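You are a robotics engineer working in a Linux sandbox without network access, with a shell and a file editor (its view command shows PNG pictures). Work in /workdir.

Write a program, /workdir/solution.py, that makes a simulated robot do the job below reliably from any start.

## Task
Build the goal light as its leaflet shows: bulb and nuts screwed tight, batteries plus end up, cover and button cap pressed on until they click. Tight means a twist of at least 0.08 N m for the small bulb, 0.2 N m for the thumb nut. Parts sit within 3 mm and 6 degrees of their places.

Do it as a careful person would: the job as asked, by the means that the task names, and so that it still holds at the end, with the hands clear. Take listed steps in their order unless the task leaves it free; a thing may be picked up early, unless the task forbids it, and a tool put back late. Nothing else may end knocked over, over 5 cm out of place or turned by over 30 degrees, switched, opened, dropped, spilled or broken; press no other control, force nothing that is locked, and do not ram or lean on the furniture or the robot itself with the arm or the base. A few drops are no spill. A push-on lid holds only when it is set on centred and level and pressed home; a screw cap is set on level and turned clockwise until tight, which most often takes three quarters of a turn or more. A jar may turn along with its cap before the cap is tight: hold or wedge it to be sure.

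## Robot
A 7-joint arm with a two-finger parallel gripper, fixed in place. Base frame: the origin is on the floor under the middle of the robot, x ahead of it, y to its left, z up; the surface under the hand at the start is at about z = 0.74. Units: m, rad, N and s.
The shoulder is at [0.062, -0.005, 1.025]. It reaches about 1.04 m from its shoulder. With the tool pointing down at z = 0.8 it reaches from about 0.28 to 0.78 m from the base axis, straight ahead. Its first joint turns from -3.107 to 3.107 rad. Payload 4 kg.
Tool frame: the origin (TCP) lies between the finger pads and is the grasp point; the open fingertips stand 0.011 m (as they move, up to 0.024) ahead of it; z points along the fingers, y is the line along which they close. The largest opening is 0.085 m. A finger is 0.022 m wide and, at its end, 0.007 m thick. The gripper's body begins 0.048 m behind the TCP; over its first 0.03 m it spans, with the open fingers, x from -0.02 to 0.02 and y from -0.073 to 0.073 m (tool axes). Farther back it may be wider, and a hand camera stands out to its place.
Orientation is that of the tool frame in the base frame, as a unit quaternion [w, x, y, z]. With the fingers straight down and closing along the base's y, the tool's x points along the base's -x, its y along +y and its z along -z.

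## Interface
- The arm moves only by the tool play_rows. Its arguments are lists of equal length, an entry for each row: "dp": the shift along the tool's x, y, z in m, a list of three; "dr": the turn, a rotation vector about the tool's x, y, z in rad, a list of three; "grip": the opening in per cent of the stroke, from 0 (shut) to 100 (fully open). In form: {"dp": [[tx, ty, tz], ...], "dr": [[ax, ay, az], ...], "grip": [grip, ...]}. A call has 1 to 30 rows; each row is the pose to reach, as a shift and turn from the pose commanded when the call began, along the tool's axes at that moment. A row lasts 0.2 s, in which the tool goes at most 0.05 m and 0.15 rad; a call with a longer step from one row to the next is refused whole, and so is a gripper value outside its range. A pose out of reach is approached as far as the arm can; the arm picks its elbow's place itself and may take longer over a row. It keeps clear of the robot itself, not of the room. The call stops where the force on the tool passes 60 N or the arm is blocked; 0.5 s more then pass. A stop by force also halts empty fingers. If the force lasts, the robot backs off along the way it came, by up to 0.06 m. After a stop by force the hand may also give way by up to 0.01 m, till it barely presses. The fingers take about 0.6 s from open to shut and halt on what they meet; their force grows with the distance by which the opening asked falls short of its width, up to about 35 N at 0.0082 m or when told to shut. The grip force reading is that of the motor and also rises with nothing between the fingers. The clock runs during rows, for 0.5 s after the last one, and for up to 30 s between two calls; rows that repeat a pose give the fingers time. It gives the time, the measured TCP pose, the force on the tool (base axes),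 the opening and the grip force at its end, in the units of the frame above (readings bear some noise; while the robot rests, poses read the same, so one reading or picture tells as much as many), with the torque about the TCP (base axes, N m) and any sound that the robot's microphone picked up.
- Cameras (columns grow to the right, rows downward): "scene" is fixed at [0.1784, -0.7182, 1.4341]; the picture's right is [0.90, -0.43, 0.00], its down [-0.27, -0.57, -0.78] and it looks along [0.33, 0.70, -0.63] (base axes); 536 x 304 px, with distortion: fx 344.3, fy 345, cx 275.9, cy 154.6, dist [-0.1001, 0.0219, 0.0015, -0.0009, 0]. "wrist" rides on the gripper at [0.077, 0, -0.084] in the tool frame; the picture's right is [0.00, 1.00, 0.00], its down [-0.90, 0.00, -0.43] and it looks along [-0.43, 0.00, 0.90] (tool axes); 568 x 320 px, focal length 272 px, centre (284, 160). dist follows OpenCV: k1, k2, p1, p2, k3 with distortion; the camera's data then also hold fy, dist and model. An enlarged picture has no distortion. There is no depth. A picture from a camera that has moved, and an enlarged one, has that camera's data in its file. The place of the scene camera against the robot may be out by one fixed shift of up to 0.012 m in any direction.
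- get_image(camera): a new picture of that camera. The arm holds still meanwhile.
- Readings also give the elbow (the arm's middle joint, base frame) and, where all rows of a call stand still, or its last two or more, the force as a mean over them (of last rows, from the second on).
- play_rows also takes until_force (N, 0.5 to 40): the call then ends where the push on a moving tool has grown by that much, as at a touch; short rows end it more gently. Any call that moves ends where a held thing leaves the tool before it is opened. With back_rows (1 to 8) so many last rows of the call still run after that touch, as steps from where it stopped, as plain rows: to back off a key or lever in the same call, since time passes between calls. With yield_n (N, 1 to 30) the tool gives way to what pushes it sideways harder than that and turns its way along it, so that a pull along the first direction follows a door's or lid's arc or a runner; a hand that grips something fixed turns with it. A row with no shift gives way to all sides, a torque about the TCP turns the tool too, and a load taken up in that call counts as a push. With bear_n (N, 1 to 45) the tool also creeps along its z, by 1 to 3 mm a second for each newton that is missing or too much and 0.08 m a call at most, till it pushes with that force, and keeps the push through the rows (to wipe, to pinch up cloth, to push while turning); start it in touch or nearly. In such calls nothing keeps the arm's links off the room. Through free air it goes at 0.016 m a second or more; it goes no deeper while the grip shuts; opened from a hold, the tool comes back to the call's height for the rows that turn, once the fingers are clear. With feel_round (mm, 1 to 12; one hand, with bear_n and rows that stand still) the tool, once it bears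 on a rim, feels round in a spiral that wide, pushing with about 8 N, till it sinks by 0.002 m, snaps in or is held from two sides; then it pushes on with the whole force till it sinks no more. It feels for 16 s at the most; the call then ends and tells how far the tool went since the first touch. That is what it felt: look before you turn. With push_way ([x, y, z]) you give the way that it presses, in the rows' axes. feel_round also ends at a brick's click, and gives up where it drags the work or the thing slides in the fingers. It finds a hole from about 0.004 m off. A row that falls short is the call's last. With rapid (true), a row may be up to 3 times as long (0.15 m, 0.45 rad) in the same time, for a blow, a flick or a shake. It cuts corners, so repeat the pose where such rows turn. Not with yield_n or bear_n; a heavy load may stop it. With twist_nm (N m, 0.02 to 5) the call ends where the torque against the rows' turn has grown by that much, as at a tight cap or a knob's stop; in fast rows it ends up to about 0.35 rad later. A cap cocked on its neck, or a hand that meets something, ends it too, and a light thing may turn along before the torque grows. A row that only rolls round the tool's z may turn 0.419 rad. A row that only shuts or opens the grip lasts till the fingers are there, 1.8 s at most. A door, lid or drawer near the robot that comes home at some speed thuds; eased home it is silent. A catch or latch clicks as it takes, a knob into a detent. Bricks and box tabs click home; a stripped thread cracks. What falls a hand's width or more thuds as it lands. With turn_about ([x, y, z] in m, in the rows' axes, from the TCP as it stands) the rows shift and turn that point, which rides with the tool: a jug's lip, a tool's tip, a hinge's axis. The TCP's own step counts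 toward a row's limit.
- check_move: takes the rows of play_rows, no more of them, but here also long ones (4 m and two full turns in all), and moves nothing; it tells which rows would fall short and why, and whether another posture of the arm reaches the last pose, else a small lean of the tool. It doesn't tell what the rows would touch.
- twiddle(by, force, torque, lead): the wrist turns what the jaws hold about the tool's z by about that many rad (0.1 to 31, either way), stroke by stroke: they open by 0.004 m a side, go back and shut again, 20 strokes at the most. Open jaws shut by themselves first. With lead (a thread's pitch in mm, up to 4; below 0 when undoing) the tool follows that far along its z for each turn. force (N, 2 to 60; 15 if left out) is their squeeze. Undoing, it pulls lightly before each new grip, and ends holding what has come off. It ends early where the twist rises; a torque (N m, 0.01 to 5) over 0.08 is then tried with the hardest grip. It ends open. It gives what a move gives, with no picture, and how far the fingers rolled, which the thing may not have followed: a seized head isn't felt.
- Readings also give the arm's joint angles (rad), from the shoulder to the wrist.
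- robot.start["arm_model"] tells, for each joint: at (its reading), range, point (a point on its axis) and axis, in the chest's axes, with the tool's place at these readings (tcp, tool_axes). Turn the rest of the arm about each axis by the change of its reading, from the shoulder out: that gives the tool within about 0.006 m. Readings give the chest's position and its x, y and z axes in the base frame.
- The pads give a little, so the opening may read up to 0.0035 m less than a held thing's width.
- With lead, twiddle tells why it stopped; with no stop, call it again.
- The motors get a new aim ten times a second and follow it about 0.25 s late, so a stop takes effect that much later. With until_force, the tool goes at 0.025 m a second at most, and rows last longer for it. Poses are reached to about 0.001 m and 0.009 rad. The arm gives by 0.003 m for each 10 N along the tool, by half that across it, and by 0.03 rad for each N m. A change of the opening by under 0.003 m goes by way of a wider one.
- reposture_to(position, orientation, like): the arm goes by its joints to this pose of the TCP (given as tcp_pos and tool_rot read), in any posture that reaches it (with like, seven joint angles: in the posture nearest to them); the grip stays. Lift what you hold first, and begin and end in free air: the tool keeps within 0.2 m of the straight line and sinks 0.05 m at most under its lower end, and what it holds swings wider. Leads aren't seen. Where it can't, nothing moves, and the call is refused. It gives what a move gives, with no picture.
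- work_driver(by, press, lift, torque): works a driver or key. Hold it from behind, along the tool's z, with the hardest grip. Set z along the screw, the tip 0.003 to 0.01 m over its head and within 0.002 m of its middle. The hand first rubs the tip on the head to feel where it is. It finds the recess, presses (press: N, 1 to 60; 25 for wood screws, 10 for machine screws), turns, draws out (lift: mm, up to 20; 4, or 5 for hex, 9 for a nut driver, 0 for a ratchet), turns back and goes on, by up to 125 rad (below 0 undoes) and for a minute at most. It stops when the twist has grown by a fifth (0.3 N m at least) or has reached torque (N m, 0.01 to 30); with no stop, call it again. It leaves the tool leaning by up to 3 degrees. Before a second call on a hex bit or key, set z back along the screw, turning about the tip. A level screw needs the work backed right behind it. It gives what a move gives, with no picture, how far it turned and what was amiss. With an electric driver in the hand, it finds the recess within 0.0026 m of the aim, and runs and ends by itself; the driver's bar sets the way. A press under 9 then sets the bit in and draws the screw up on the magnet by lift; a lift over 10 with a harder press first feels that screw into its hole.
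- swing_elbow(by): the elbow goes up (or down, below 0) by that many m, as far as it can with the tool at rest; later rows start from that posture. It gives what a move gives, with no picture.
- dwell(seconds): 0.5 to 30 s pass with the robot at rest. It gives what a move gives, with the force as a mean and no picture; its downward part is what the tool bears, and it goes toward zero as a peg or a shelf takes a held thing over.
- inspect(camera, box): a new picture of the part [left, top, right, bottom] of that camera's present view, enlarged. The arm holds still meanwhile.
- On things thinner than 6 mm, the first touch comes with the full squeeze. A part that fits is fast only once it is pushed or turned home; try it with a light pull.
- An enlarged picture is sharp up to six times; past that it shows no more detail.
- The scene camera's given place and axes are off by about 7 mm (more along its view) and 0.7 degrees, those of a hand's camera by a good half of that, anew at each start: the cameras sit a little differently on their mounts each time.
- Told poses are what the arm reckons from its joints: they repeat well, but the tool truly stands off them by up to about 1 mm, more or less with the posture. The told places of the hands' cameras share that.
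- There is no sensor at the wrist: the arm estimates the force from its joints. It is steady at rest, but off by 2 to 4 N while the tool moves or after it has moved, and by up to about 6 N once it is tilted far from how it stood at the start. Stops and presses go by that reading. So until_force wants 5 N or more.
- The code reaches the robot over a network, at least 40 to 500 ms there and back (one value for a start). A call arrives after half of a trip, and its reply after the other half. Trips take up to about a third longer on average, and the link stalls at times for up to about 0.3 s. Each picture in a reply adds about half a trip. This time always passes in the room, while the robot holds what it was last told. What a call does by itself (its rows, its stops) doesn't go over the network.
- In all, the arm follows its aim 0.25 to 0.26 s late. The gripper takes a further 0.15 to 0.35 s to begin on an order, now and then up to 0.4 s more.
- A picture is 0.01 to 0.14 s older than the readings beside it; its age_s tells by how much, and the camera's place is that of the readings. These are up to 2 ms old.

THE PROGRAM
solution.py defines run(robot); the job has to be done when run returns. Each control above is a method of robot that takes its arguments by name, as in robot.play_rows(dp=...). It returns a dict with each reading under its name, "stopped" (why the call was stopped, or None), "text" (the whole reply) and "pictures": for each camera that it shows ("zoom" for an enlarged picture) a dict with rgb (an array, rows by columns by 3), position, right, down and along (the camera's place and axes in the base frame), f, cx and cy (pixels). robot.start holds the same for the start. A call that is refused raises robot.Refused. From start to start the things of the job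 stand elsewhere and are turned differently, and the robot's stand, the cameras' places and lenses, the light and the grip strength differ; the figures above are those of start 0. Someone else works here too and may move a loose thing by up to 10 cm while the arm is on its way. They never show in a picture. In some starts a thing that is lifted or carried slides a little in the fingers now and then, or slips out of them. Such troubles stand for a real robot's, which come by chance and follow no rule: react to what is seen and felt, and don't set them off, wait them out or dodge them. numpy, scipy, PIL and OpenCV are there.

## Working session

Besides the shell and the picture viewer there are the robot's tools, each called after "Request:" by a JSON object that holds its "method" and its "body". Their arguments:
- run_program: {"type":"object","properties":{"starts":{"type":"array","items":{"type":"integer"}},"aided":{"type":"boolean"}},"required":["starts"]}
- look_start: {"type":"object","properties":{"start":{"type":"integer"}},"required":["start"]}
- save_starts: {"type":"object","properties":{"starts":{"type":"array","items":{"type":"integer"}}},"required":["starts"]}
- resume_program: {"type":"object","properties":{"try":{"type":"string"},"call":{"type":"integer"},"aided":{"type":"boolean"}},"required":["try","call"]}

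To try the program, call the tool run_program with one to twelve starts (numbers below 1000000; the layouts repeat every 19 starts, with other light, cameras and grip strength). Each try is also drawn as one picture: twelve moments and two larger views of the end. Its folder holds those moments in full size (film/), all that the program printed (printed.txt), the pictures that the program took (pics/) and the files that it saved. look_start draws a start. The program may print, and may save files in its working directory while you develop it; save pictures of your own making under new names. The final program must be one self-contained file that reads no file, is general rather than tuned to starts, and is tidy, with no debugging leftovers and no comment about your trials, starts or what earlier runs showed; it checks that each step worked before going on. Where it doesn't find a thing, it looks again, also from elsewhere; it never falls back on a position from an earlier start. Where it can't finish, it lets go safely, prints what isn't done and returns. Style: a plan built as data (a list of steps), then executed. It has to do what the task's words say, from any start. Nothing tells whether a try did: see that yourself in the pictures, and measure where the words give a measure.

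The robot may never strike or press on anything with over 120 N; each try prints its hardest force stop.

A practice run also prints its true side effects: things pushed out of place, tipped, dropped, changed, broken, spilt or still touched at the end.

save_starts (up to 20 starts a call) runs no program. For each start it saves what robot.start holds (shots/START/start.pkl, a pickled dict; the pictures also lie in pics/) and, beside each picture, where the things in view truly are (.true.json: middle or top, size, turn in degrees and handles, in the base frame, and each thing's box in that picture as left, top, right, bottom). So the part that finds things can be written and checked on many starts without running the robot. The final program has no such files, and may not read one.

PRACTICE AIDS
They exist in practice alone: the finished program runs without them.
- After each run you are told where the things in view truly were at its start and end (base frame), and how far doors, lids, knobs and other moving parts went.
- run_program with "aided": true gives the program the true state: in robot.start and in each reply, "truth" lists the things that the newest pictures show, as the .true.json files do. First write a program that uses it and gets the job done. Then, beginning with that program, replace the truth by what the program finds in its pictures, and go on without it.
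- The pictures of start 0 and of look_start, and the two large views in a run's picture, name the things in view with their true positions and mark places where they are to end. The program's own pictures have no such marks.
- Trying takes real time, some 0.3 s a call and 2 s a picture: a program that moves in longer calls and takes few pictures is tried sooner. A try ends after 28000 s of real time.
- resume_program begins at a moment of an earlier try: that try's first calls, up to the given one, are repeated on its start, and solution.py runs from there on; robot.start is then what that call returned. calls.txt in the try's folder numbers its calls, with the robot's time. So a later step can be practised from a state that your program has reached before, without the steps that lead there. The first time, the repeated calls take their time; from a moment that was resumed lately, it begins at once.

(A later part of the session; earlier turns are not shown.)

View /workdir/view/sheet0.png

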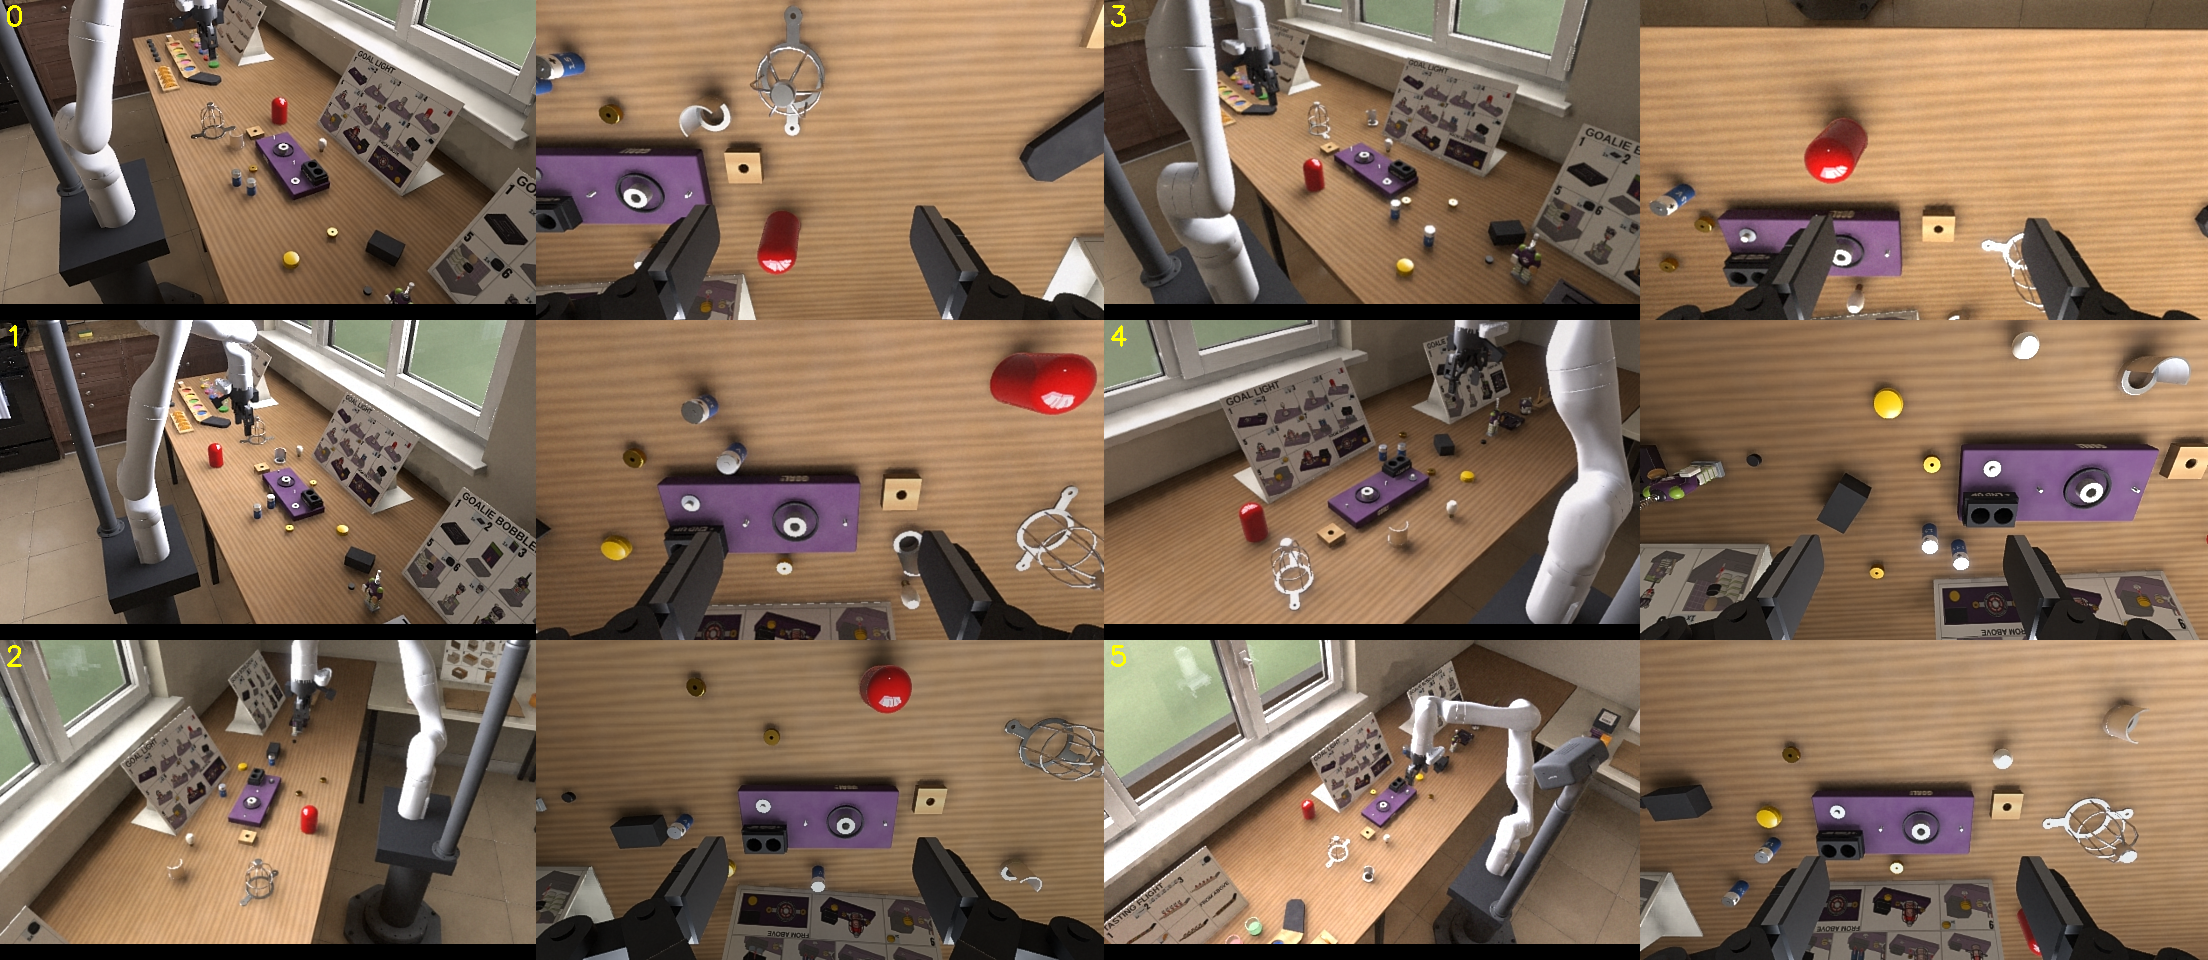

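View /workdir/view/sheet1.png

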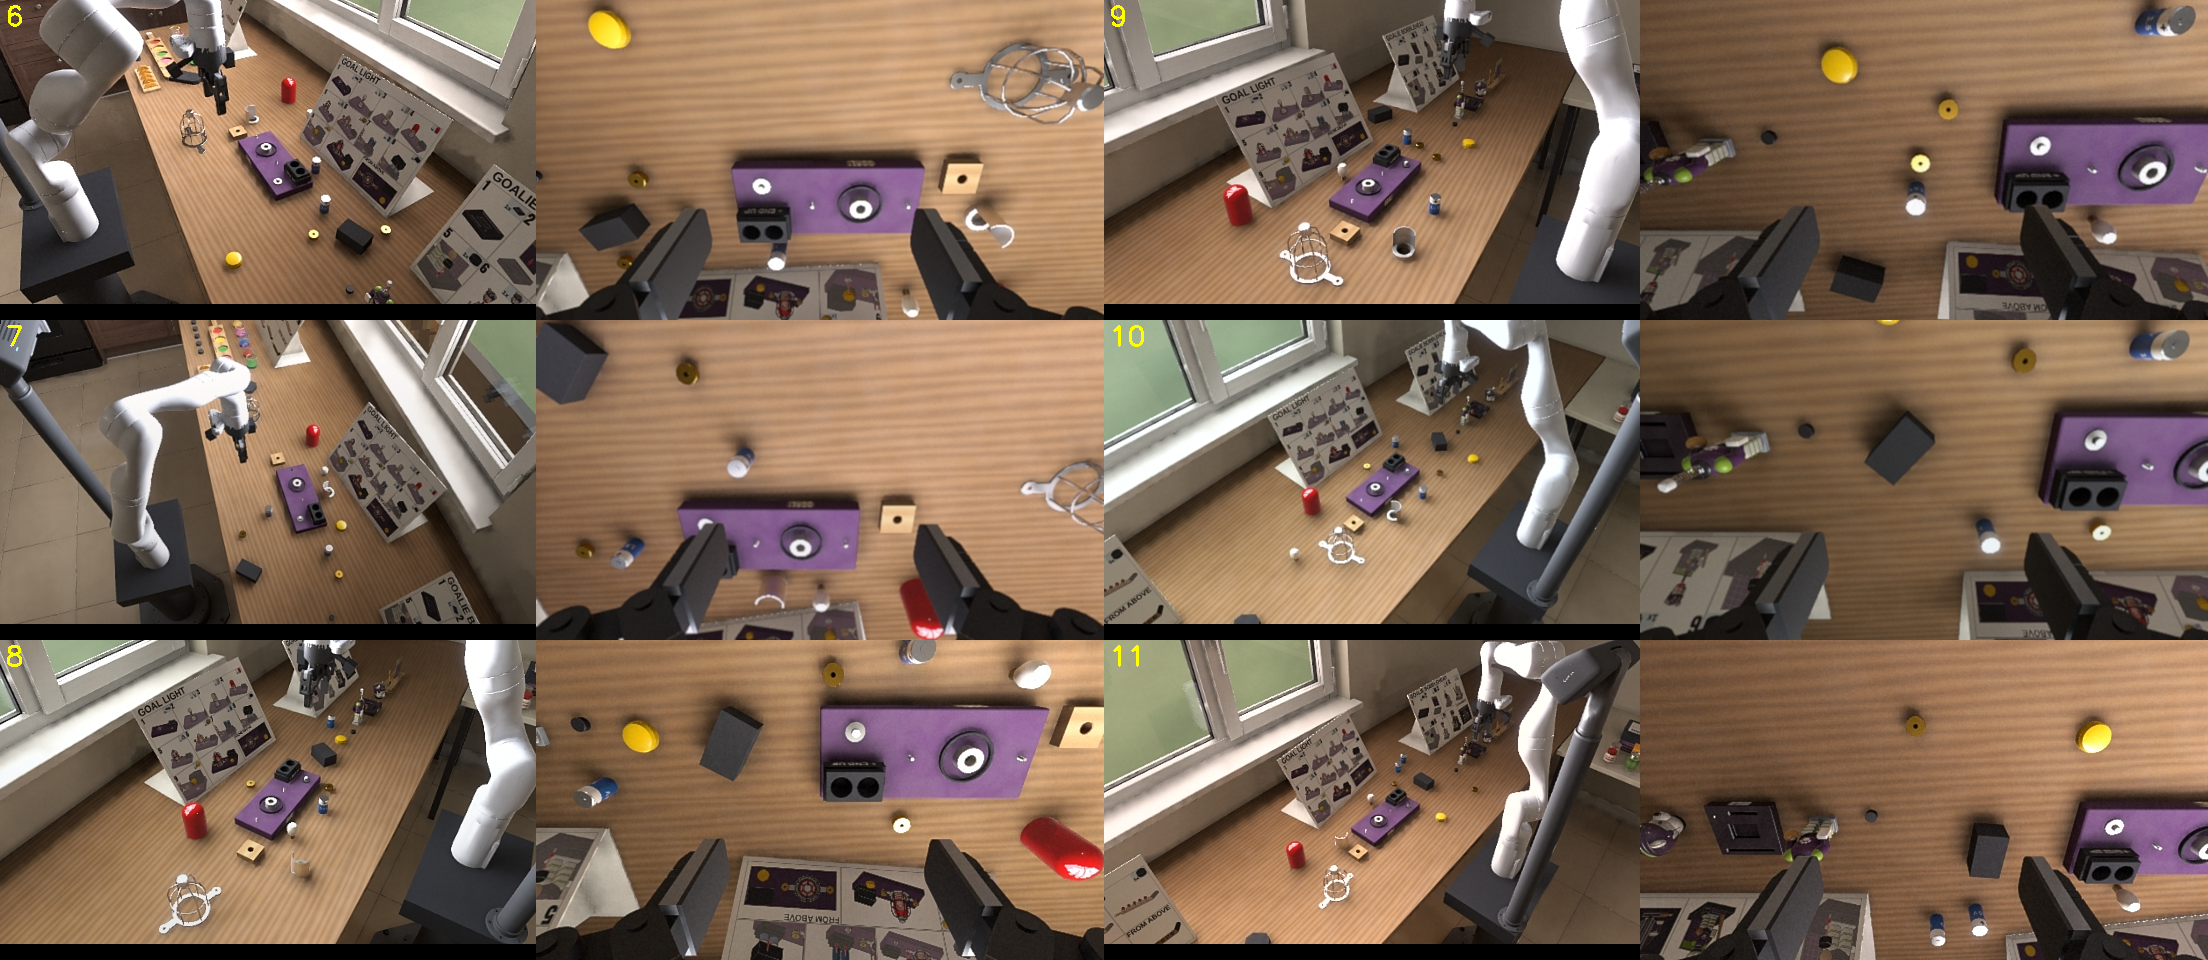

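View /workdir/view/sheet2.png

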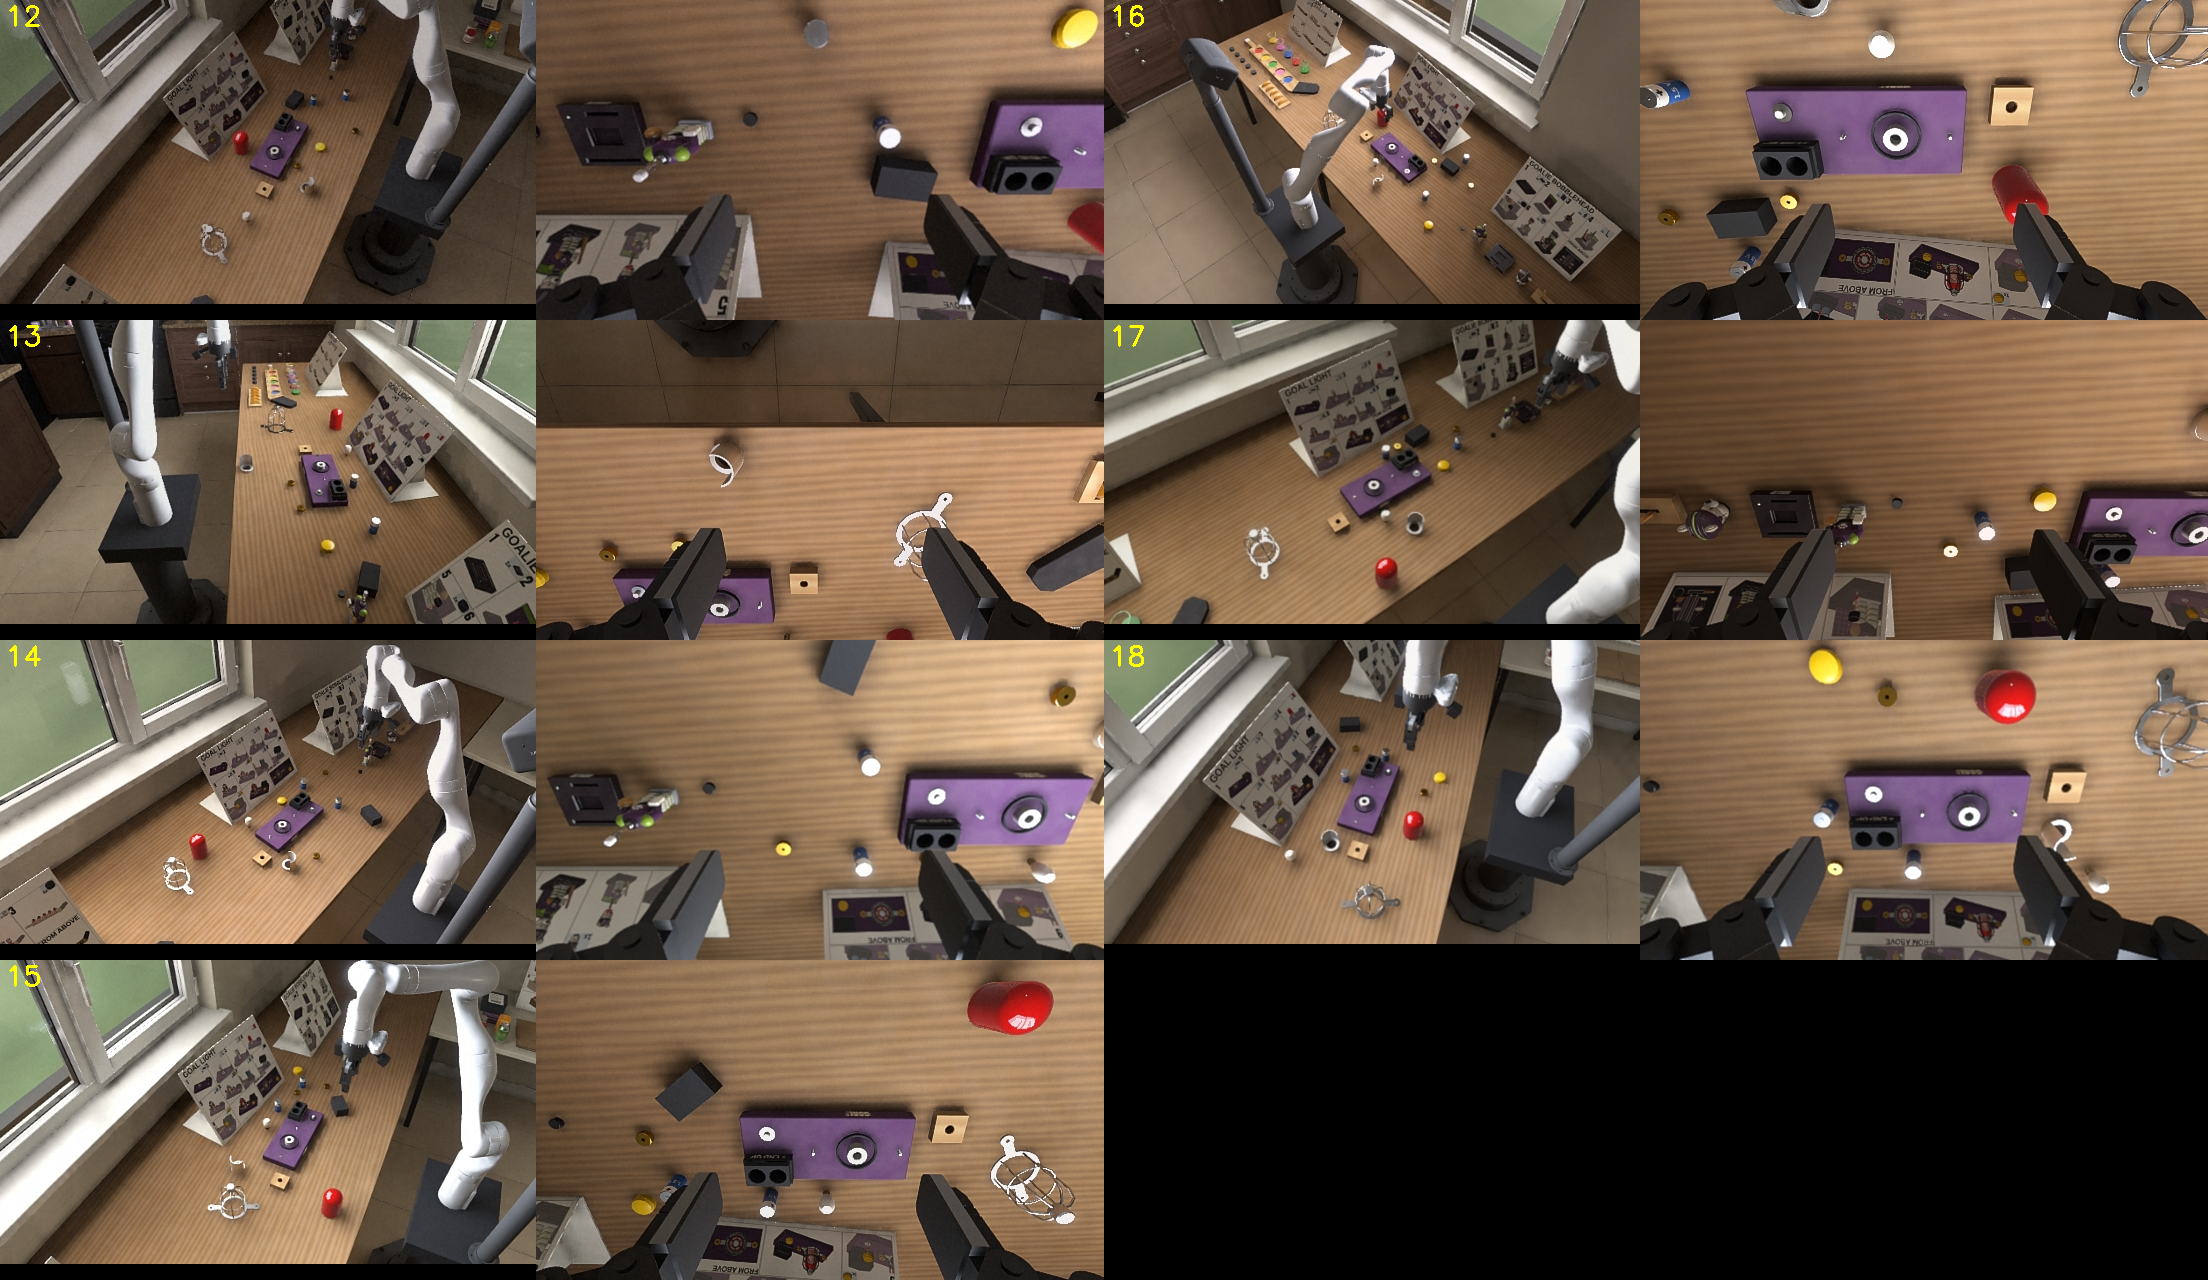

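```bash
cd /workdir; cat > tools/exlib.py <<'E'
import numpy as np, cv2, pickle
from scipy.spatial.transform import Rotation as Rot
DOWN=np.diag([-1.,1,-1])
def rz(a): return Rot.from_rotvec([0,0,a]).as_matrix()
def ry(a): return Rot.from_rotvec([0,a,0]).as_matrix()
def rx(a): return Rot.from_rotvec([a,0,0]).as_matrix()
def q2R(q): return Rot.from_quat([q[1],q[2],q[3],q[0]]).as_matrix()
class Arm:
    def __init__(s,robot):
        s.r=robot; s.last=robot.start; s.p=np.array(robot.start['tcp_pos']); s.R=q2R(robot.start['tool_rot']); s.g=100
    def go(s,p,R=None,g=None,step=0.045,rstep=0.14,**kw):
        p=np.array(p,float); R=s.R if R is None else R; g=s.g if g is None else g
        while True:
            dp=s.R.T@(p-s.p); dr=Rot.from_matrix(s.R.T@R).as_rotvec()
            n=max(1,int(np.ceil(max(np.linalg.norm(dp)/step,np.linalg.norm(dr)/rstep))))
            m=min(n,30)
            o=s.r.play_rows(dp=[(dp*(i+1)/n).tolist() for i in range(m)],dr=[(dr*(i+1)/n).tolist() for i in range(m)],grip=[g]*m,**kw)
            s.last=o; s.g=g
            if o['stopped']:
                print('STOP',o['stopped']); s.p=np.array(o['tcp_pos']); s.R=q2R(o['tool_rot']); return o
            s.p=s.p+s.R@dp*m/n; s.R=s.R@Rot.from_rotvec(dr*m/n).as_matrix()
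            if m==n: return o
E
cat tools/exlib.py > solution.py; cat >> solution.py <<'E'
def run(robot):
    a=Arm(robot)
    print([k for k in dir(robot) if not k.startswith('_')])
    print(robot.start.get('truth'))
    o=a.go([0.60,0.0,1.05],ry(-0.55)@DOWN)
    print(o['text']); print(o.keys(), o['pictures'].keys())
    o=robot.get_image(camera='wrist'); print(o['text'])
    o=robot.inspect(camera='wrist',box=[140,0,430,200]); print(o['text'],{k:(v if k!='rgb' else v.shape) for k,v in o['pictures']['zoom'].items()})
    o=a.go([0.62,0.0,0.98],ry(-0.7)@DOWN)
    o=robot.get_image(camera='wrist'); print(o['text'])
    for b in ([100,0,284,110],[284,0,468,110],[100,90,284,200],[284,90,468,200]):
        robot.inspect(camera='wrist',box=b)
    for b in ([315,45,470,200],):
        robot.inspect(camera='scene',box=b)
E
```

```text
(no output)
```

Request:
{"method": "run_program", "body": {"starts": [0], "aided": true}}

```text
start 0: the program ran to its end; ended at 9 s after 10 calls; force stops 0; side effects: none; picture: runs/002_start0/film.png
truly, at the start (base frame, m): lamp reflector middle [0.457, 0.15, 0.768], turned 130.0 degrees; red lens middle [0.65, 0.234, 0.786], turned 146.0 degrees; wire guard middle [0.408, 0.259, 0.798], turned -2.0 degrees; blue battery middle [0.394, -0.018, 0.765], turned -57.0 degrees; blue battery middle [0.419, -0.07, 0.765], turned 151.0 degrees; small bulb middle [0.696, 0.01, 0.764], turned -66.0 degrees; thumb nut middle [0.546, -0.294, 0.747], turned 96.0 degrees; thumb nut middle [0.458, 0.014, 0.747], turned -93.0 degrees; battery cover middle [0.634, -0.392, 0.758], turned 118.0 degrees; yellow button cap middle [0.418, -0.319, 0.749], turned 132.0 degrees; bulb rest middle [0.535, 0.185, 0.749], turned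 -90.0 degrees; goal light base middle [0.57, -0.013, 0.769], turned -90.0 degrees
truly, at the end (base frame, m): lamp reflector middle [0.457, 0.15, 0.768], turned 130.0 degrees; red lens middle [0.65, 0.234, 0.786], turned 146.0 degrees; wire guard middle [0.408, 0.259, 0.798], turned -2.0 degrees; blue battery middle [0.394, -0.018, 0.765], turned -57.0 degrees; blue battery middle [0.419, -0.07, 0.765], turned 151.0 degrees; small bulb middle [0.696, 0.01, 0.764], turned -66.0 degrees; thumb nut middle [0.546, -0.294, 0.747], turned 96.0 degrees; thumb nut middle [0.458, 0.014, 0.747], turned -93.0 degrees; battery cover middle [0.634, -0.392, 0.758], turned 118.0 degrees; yellow button cap middle [0.418, -0.319, 0.749], turned 132.0 degrees; goal light base middle [0.57, -0.013, 0.769], turned -90.0 degrees; goal light leaflet middle [0.875, -0.046, 0.873], turned -85.0 degrees; bulb rest middle [0.535, 0.185, 0.749], turned -90.0 degrees
0.058, 0.092], 'yaw': 146.0, 'tilt': 0, 'foot_top_z': [0.74, 0.832]}, {'name': 'wire guard', 'centre': [0.408, 0.259, 0.798], 'size': [0.162, 0.084, 0.117], 'yaw': -2.0, 'tilt': 0, 'foot_top_z': [0.74, 0.857]}, {'name': 'blue battery', 'centre': [0.394, -0.018, 0.765], 'size': [0.026, 0.026, 0.05], 'yaw': -57.0, 'tilt': 0, 'foot_top_z': [0.74, 0.79]}, {'name': 'blue battery', 'centre': [0.419, -0.07, 0.765], 'size': [0.026, 0.026, 0.05], 'yaw': 151.0, 'tilt': 0, 'foot_top_z': [0.74, 0.79]}, {'name': 'small bulb', 'centre': [0.696, 0.01, 0.764], 'size': [0.028, 0.028, 0.048], 'yaw': -66.0, 'tilt': 0, 'foot_top_z': [0.74, 0.788]}, {'name': 'thumb nut', 'centre': [0.546, -0.294, 0.747], 'size': [0.026, 0.026, 0.015], 'yaw': 96.0, 'tilt': 0, 'foot_top_z': [0.74, 0.755]}, {'name': 'thumb nut', 'centre': [0.458, 0.014, 0.747], 'size':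 [0.026, 0.026, 0.015], 'yaw': -93.0, 'tilt': 0, 'foot_top_z': [0.74, 0.755]}, {'name': 'battery cover', 'centre': [0.634, -0.392, 0.758], 'size': [0.077, 0.047, 0.037], 'yaw': 118.0, 'tilt': 0, 'foot_top_z': [0.74, 0.777]}, {'name': 'yellow button cap', 'centre': [0.418, -0.319, 0.749], 'size': [0.04, 0.04, 0.018], 'yaw': 132.0, 'tilt': 0, 'foot_top_z': [0.74, 0.758]}, {'name': 'bulb rest', 'centre': [0.535, 0.185, 0.749], 'size': [0.05, 0.05, 0.018], 'yaw': -90.0, 'tilt': 0, 'foot_top_z': [0.74, 0.758]}, {'name': 'goal light base', 'centre': [0.57, -0.013, 0.769], 'size': [0.275, 0.12, 0.058], 'yaw': -90.0, 'tilt': 0, 'foot_top_z': [0.74, 0.798]}]
t: 2.5
tcp_pos: [0.6008, 0.0002, 1.0495]
tool_rot: [0.271, 0.001, 0.963, 0.0]
force: [0.1, 2.2, 2.7]
moment: [-0.33, 0.17, -0.31]
opening: 0.0852
grip_force: 0.0
joint angles: [-0.15, 0.223, -0.18, 1.751, 0.08, 0.625, 3.072]
elbow: [0.1501, -0.019, 1.4351]
joints allow a turn about the tool's z of: [6.283, -0.873]
chest position: [-0.0, -0.0001, 1.0248]
chest axes: [[1.0, -0.0001, 0.0], [0.0001, 1.0, 0.0], [0.0, 0.0, 1.0]]
dict_keys(['stopped', 'text', 't', 'tcp_pos', 'tool_rot', 'force', 'moment', 'opening', 'grip_force', 'joint angles', 'elbow', "joints allow a turn about the tool's z of", 'chest position', 'chest axes', 'truth', 'pictures']) dict_keys([])
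taken
1.60 times; it has an f, cx and cy of its own {'position': array([4.9210e-01, 2.0000e-04, 1.0824e+00]), 'right': array([ 0.0026,  1.    , -0.0012]), 'down': array([ 5.436e-01, -4.000e-04,  8.393e-01]), 'along': array([ 0.8393, -0.0028, -0.5436]), 'f': 434.9, 'cx': 282.4, 'cy': 256.0, 'age_s': 0.026, 'rgb': (320, 568, 3)}
taken
```

```bash
cd /workdir; ls -R runs/002_start0; cat runs/002_start0/calls.txt; head -c 600 runs/002_start0/printed.txt
```

```text
runs/002_start0:
calls.txt
film
film.png
pics
printed.txt
solution.py

runs/002_start0/film:
00_0s.png
01_0s.png
02_0s.png
03_5s.png
04_5s.png
05_5s.png
06_5s.png
07_5s.png
08_5s.png
09_9s.png
10_9s.png
11_9s.png

runs/002_start0/pics:
000_scene.json
000_scene.png
000_wrist.json
000_wrist.png
002_wrist.json
002_wrist.png
003_zoom.json
003_zoom.png
006_wrist.json
006_wrist.png
007_zoom.json
007_zoom.png
008_zoom.json
008_zoom.png
009_zoom.json
009_zoom.png
010_zoom.json
010_zoom.png
011_zoom.json
011_zoom.png
1 2.5 s play_rows
2 2.9 s get_image
3 3.6 s inspect
4 5.2 s play_rows
5 5.7 s get_image
6 6.4 s inspect
7 7.0 s inspect
8 7.7 s inspect
9 8.4 s inspect
10 9.1 s inspect
['Refused', 'start']
[{'name': 'lamp reflector', 'centre': [0.457, 0.15, 0.768], 'size': [0.047, 0.047, 0.056], 'yaw': 130.0, 'tilt': 0, 'foot_top_z': [0.74, 0.796]}, {'name': 'red lens', 'centre': [0.65, 0.234, 0.786], 'size': [0.058, 0.058, 0.092], 'yaw': 146.0, 'tilt': 0, 'foot_top_z': [0.74, 0.832]}, {'name': 'wire guard', 'centre': [0.408, 0.259, 0.798], 'size': [0.162, 0.084, 0.117], 'yaw': -2.0, 'tilt': 0, 'foot_top_z': [0.74, 0.857]}, {'name': 'blue battery', 'centre': [0.394, -0.018, 0.765], 'size': [0.026, 0.026, 0.05], 'yaw': -57.0, 'tilt': 0, 'foot_top_z': [0.74, 0.79]}, {'name': '
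```

```bash
cd /workdir; cat > tools/mont.py <<'E'
import sys, cv2, numpy as np, os
# usage: mont.py out cols scale files...
out=sys.argv[1]; cols=int(sys.argv[2]); sc=float(sys.argv[3]); fs=sys.argv[4:]
ims=[cv2.imread(f) for f in fs]
ims=[cv2.resize(i,None,fx=sc,fy=sc,interpolation=cv2.INTER_CUBIC if sc>1 else cv2.INTER_AREA) for i in ims]
H=max(i.shape[0] for i in ims); W=max(i.shape[1] for i in ims)
rows=(len(ims)+cols-1)//cols
M=np.zeros((rows*H,cols*W,3),np.uint8)
for k,(i,f) in enumerate(zip(ims,fs)):
    r,c=divmod(k,cols); M[r*H:r*H+i.shape[0],c*W:c*W+i.shape[1]]=i
    cv2.putText(M,os.path.basename(f)[:-4],(c*W+3,r*H+14),0,0.5,(0,255,255),1)
cv2.imwrite(out,M)
E
python3 tools/mont.py view/a.png 2 1.6 runs/002_start0/pics/00[236789]*.png runs/002_start0/pics/01*.png
```

```text
(no output)
```

View /workdir/view/a.png

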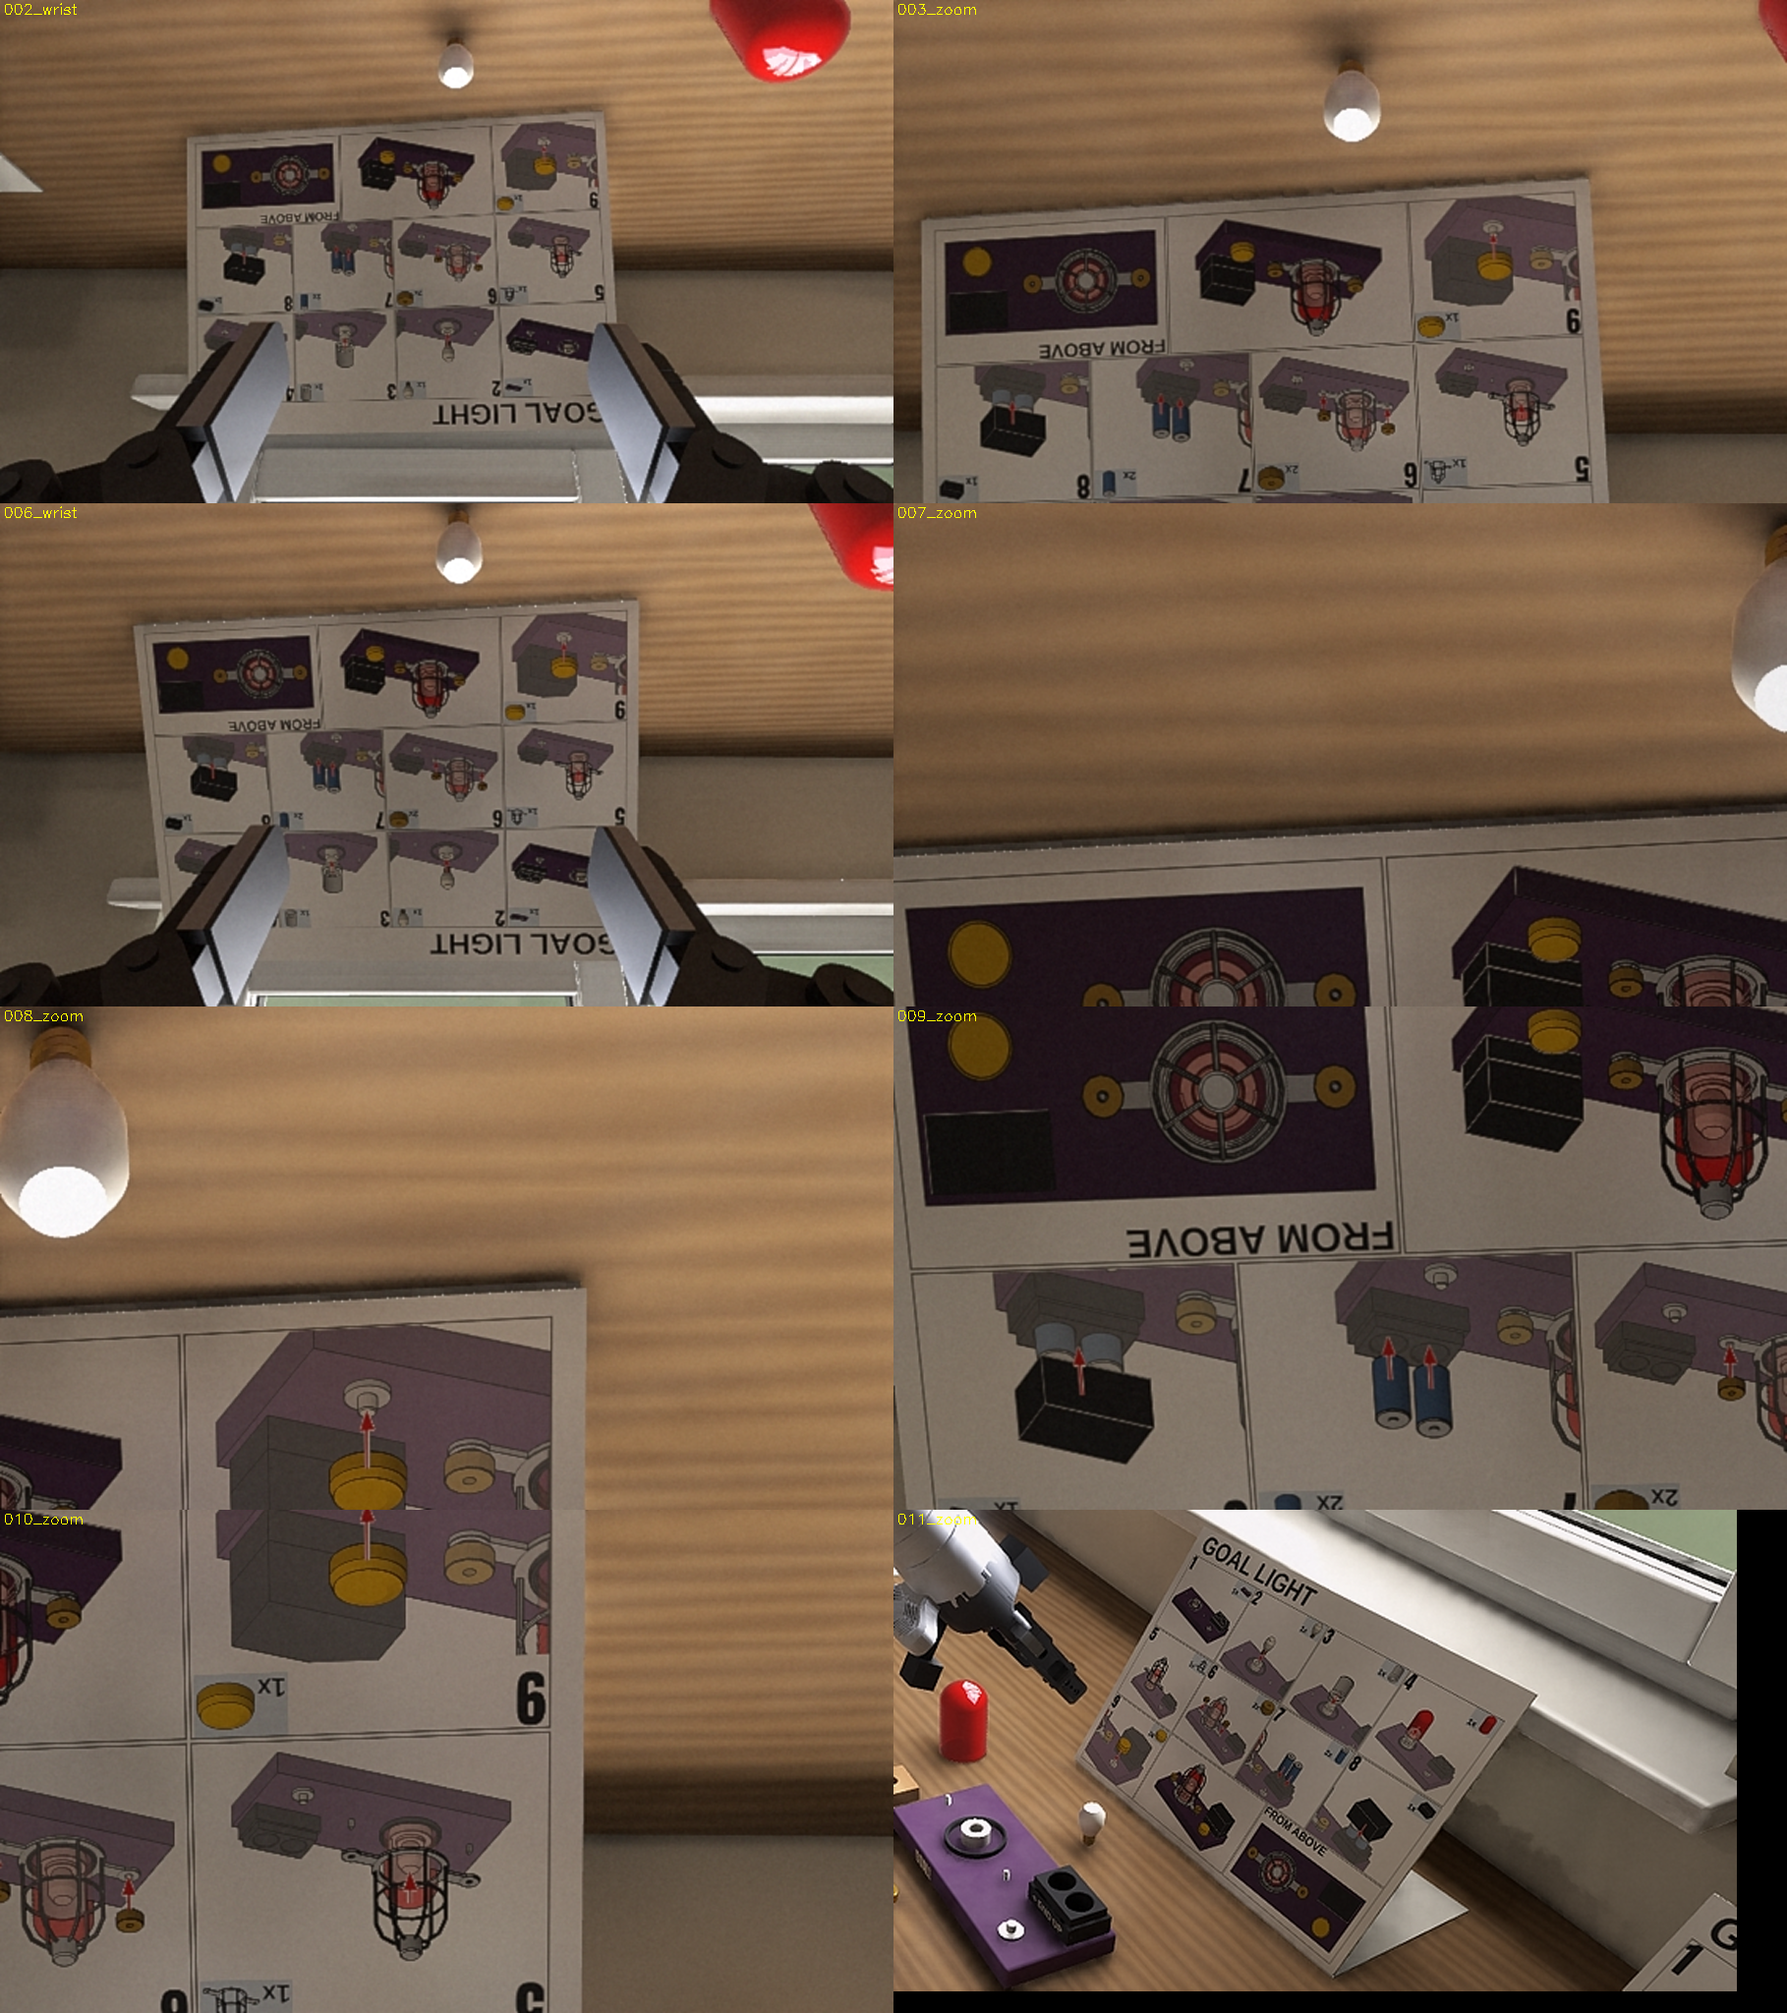

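```bash
cd /workdir; cat tools/exlib.py > solution.py; cat >> solution.py <<'E'
def proj(c,P):
    d=np.array(P)-c['position']; z=d@c['along']
    return c['cx']+c['f']*(d@c['right'])/z, c['cy']+c['f']*(d@c['down'])/z, z
def zoom(robot,c,P,half):
    u,v,z=proj(c,P); h=max(half*c['f']/z,320/12); w=h*568/320
    u=np.clip(u,w,568-w); v=np.clip(v,h,320-h)
    return robot.inspect(camera='wrist',box=[int(u-w),int(v-h),int(u+w),int(v+h)])
def run(robot):
    a=Arm(robot)
    o=a.go([0.60,0.0,1.08],ry(-0.55)@DOWN)
    o=a.go([0.66,-0.04,1.06],ry(-0.85)@DOWN)
    o=robot.get_image(camera='wrist'); c=o['pictures']['wrist']
    for y in (0.063,-0.017,-0.097,-0.177):
        zoom(robot,c,[0.905,y,0.945],0.042)
    for y in (0.063,-0.017,-0.097,-0.177):
        zoom(robot,c,[0.868,y,0.865],0.042)
    for y in (-0.04,-0.15):
        zoom(robot,c,[0.83,y,0.785],0.042)
E
```

```text
(no output)
```

Request:
{"method": "run_program", "body": {"starts": [0]}}

```text
start 0: the program ran to its end; ended at 12 s after 13 calls; force stops 0; side effects: none; picture: runs/003_start0/film.png
truly, at the start (base frame, m): lamp reflector middle [0.457, 0.15, 0.768], turned 130.0 degrees; red lens middle [0.65, 0.234, 0.786], turned 146.0 degrees; wire guard middle [0.408, 0.259, 0.798], turned -2.0 degrees; blue battery middle [0.394, -0.018, 0.765], turned -57.0 degrees; blue battery middle [0.419, -0.07, 0.765], turned 151.0 degrees; small bulb middle [0.696, 0.01, 0.764], turned -66.0 degrees; thumb nut middle [0.546, -0.294, 0.747], turned 96.0 degrees; thumb nut middle [0.458, 0.014, 0.747], turned -93.0 degrees; battery cover middle [0.634, -0.392, 0.758], turned 118.0 degrees; yellow button cap middle [0.418, -0.319, 0.749], turned 132.0 degrees; bulb rest middle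 [0.535, 0.185, 0.749], turned -90.0 degrees; goal light base middle [0.57, -0.013, 0.769], turned -90.0 degrees
truly, at the end (base frame, m): lamp reflector middle [0.457, 0.15, 0.768], turned 130.0 degrees; red lens middle [0.65, 0.234, 0.786], turned 146.0 degrees; wire guard middle [0.408, 0.259, 0.798], turned -2.0 degrees; blue battery middle [0.394, -0.018, 0.765], turned -57.0 degrees; blue battery middle [0.419, -0.07, 0.765], turned 151.0 degrees; small bulb middle [0.696, 0.01, 0.764], turned -66.0 degrees; thumb nut middle [0.546, -0.294, 0.747], turned 96.0 degrees; thumb nut middle [0.458, 0.014, 0.747], turned -93.0 degrees; battery cover middle [0.634, -0.392, 0.758], turned 118.0 degrees; yellow button cap middle [0.418, -0.319, 0.749], turned 132.0 degrees; goal light leaflet middle [0.875, -0.046, 0.873], turned -85.0 degrees; goal light base middle [0.57, -0.013, 0.769], turned -90.0 degrees; bulb rest middle [0.535, 0.185, 0.749], turned -90.0 degrees
```

```bash
cd /workdir; python3 tools/mont.py view/a.png 3 1.0 runs/003_start0/pics/*zoom.png; python3 -c "
import cv2,numpy as np
i=cv2.imread('view/a.png'); i=np.clip(i*1.6,0,255).astype('uint8'); cv2.imwrite('view/a.png',i[::-1,::-1])"
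```

```text
(no output)
```

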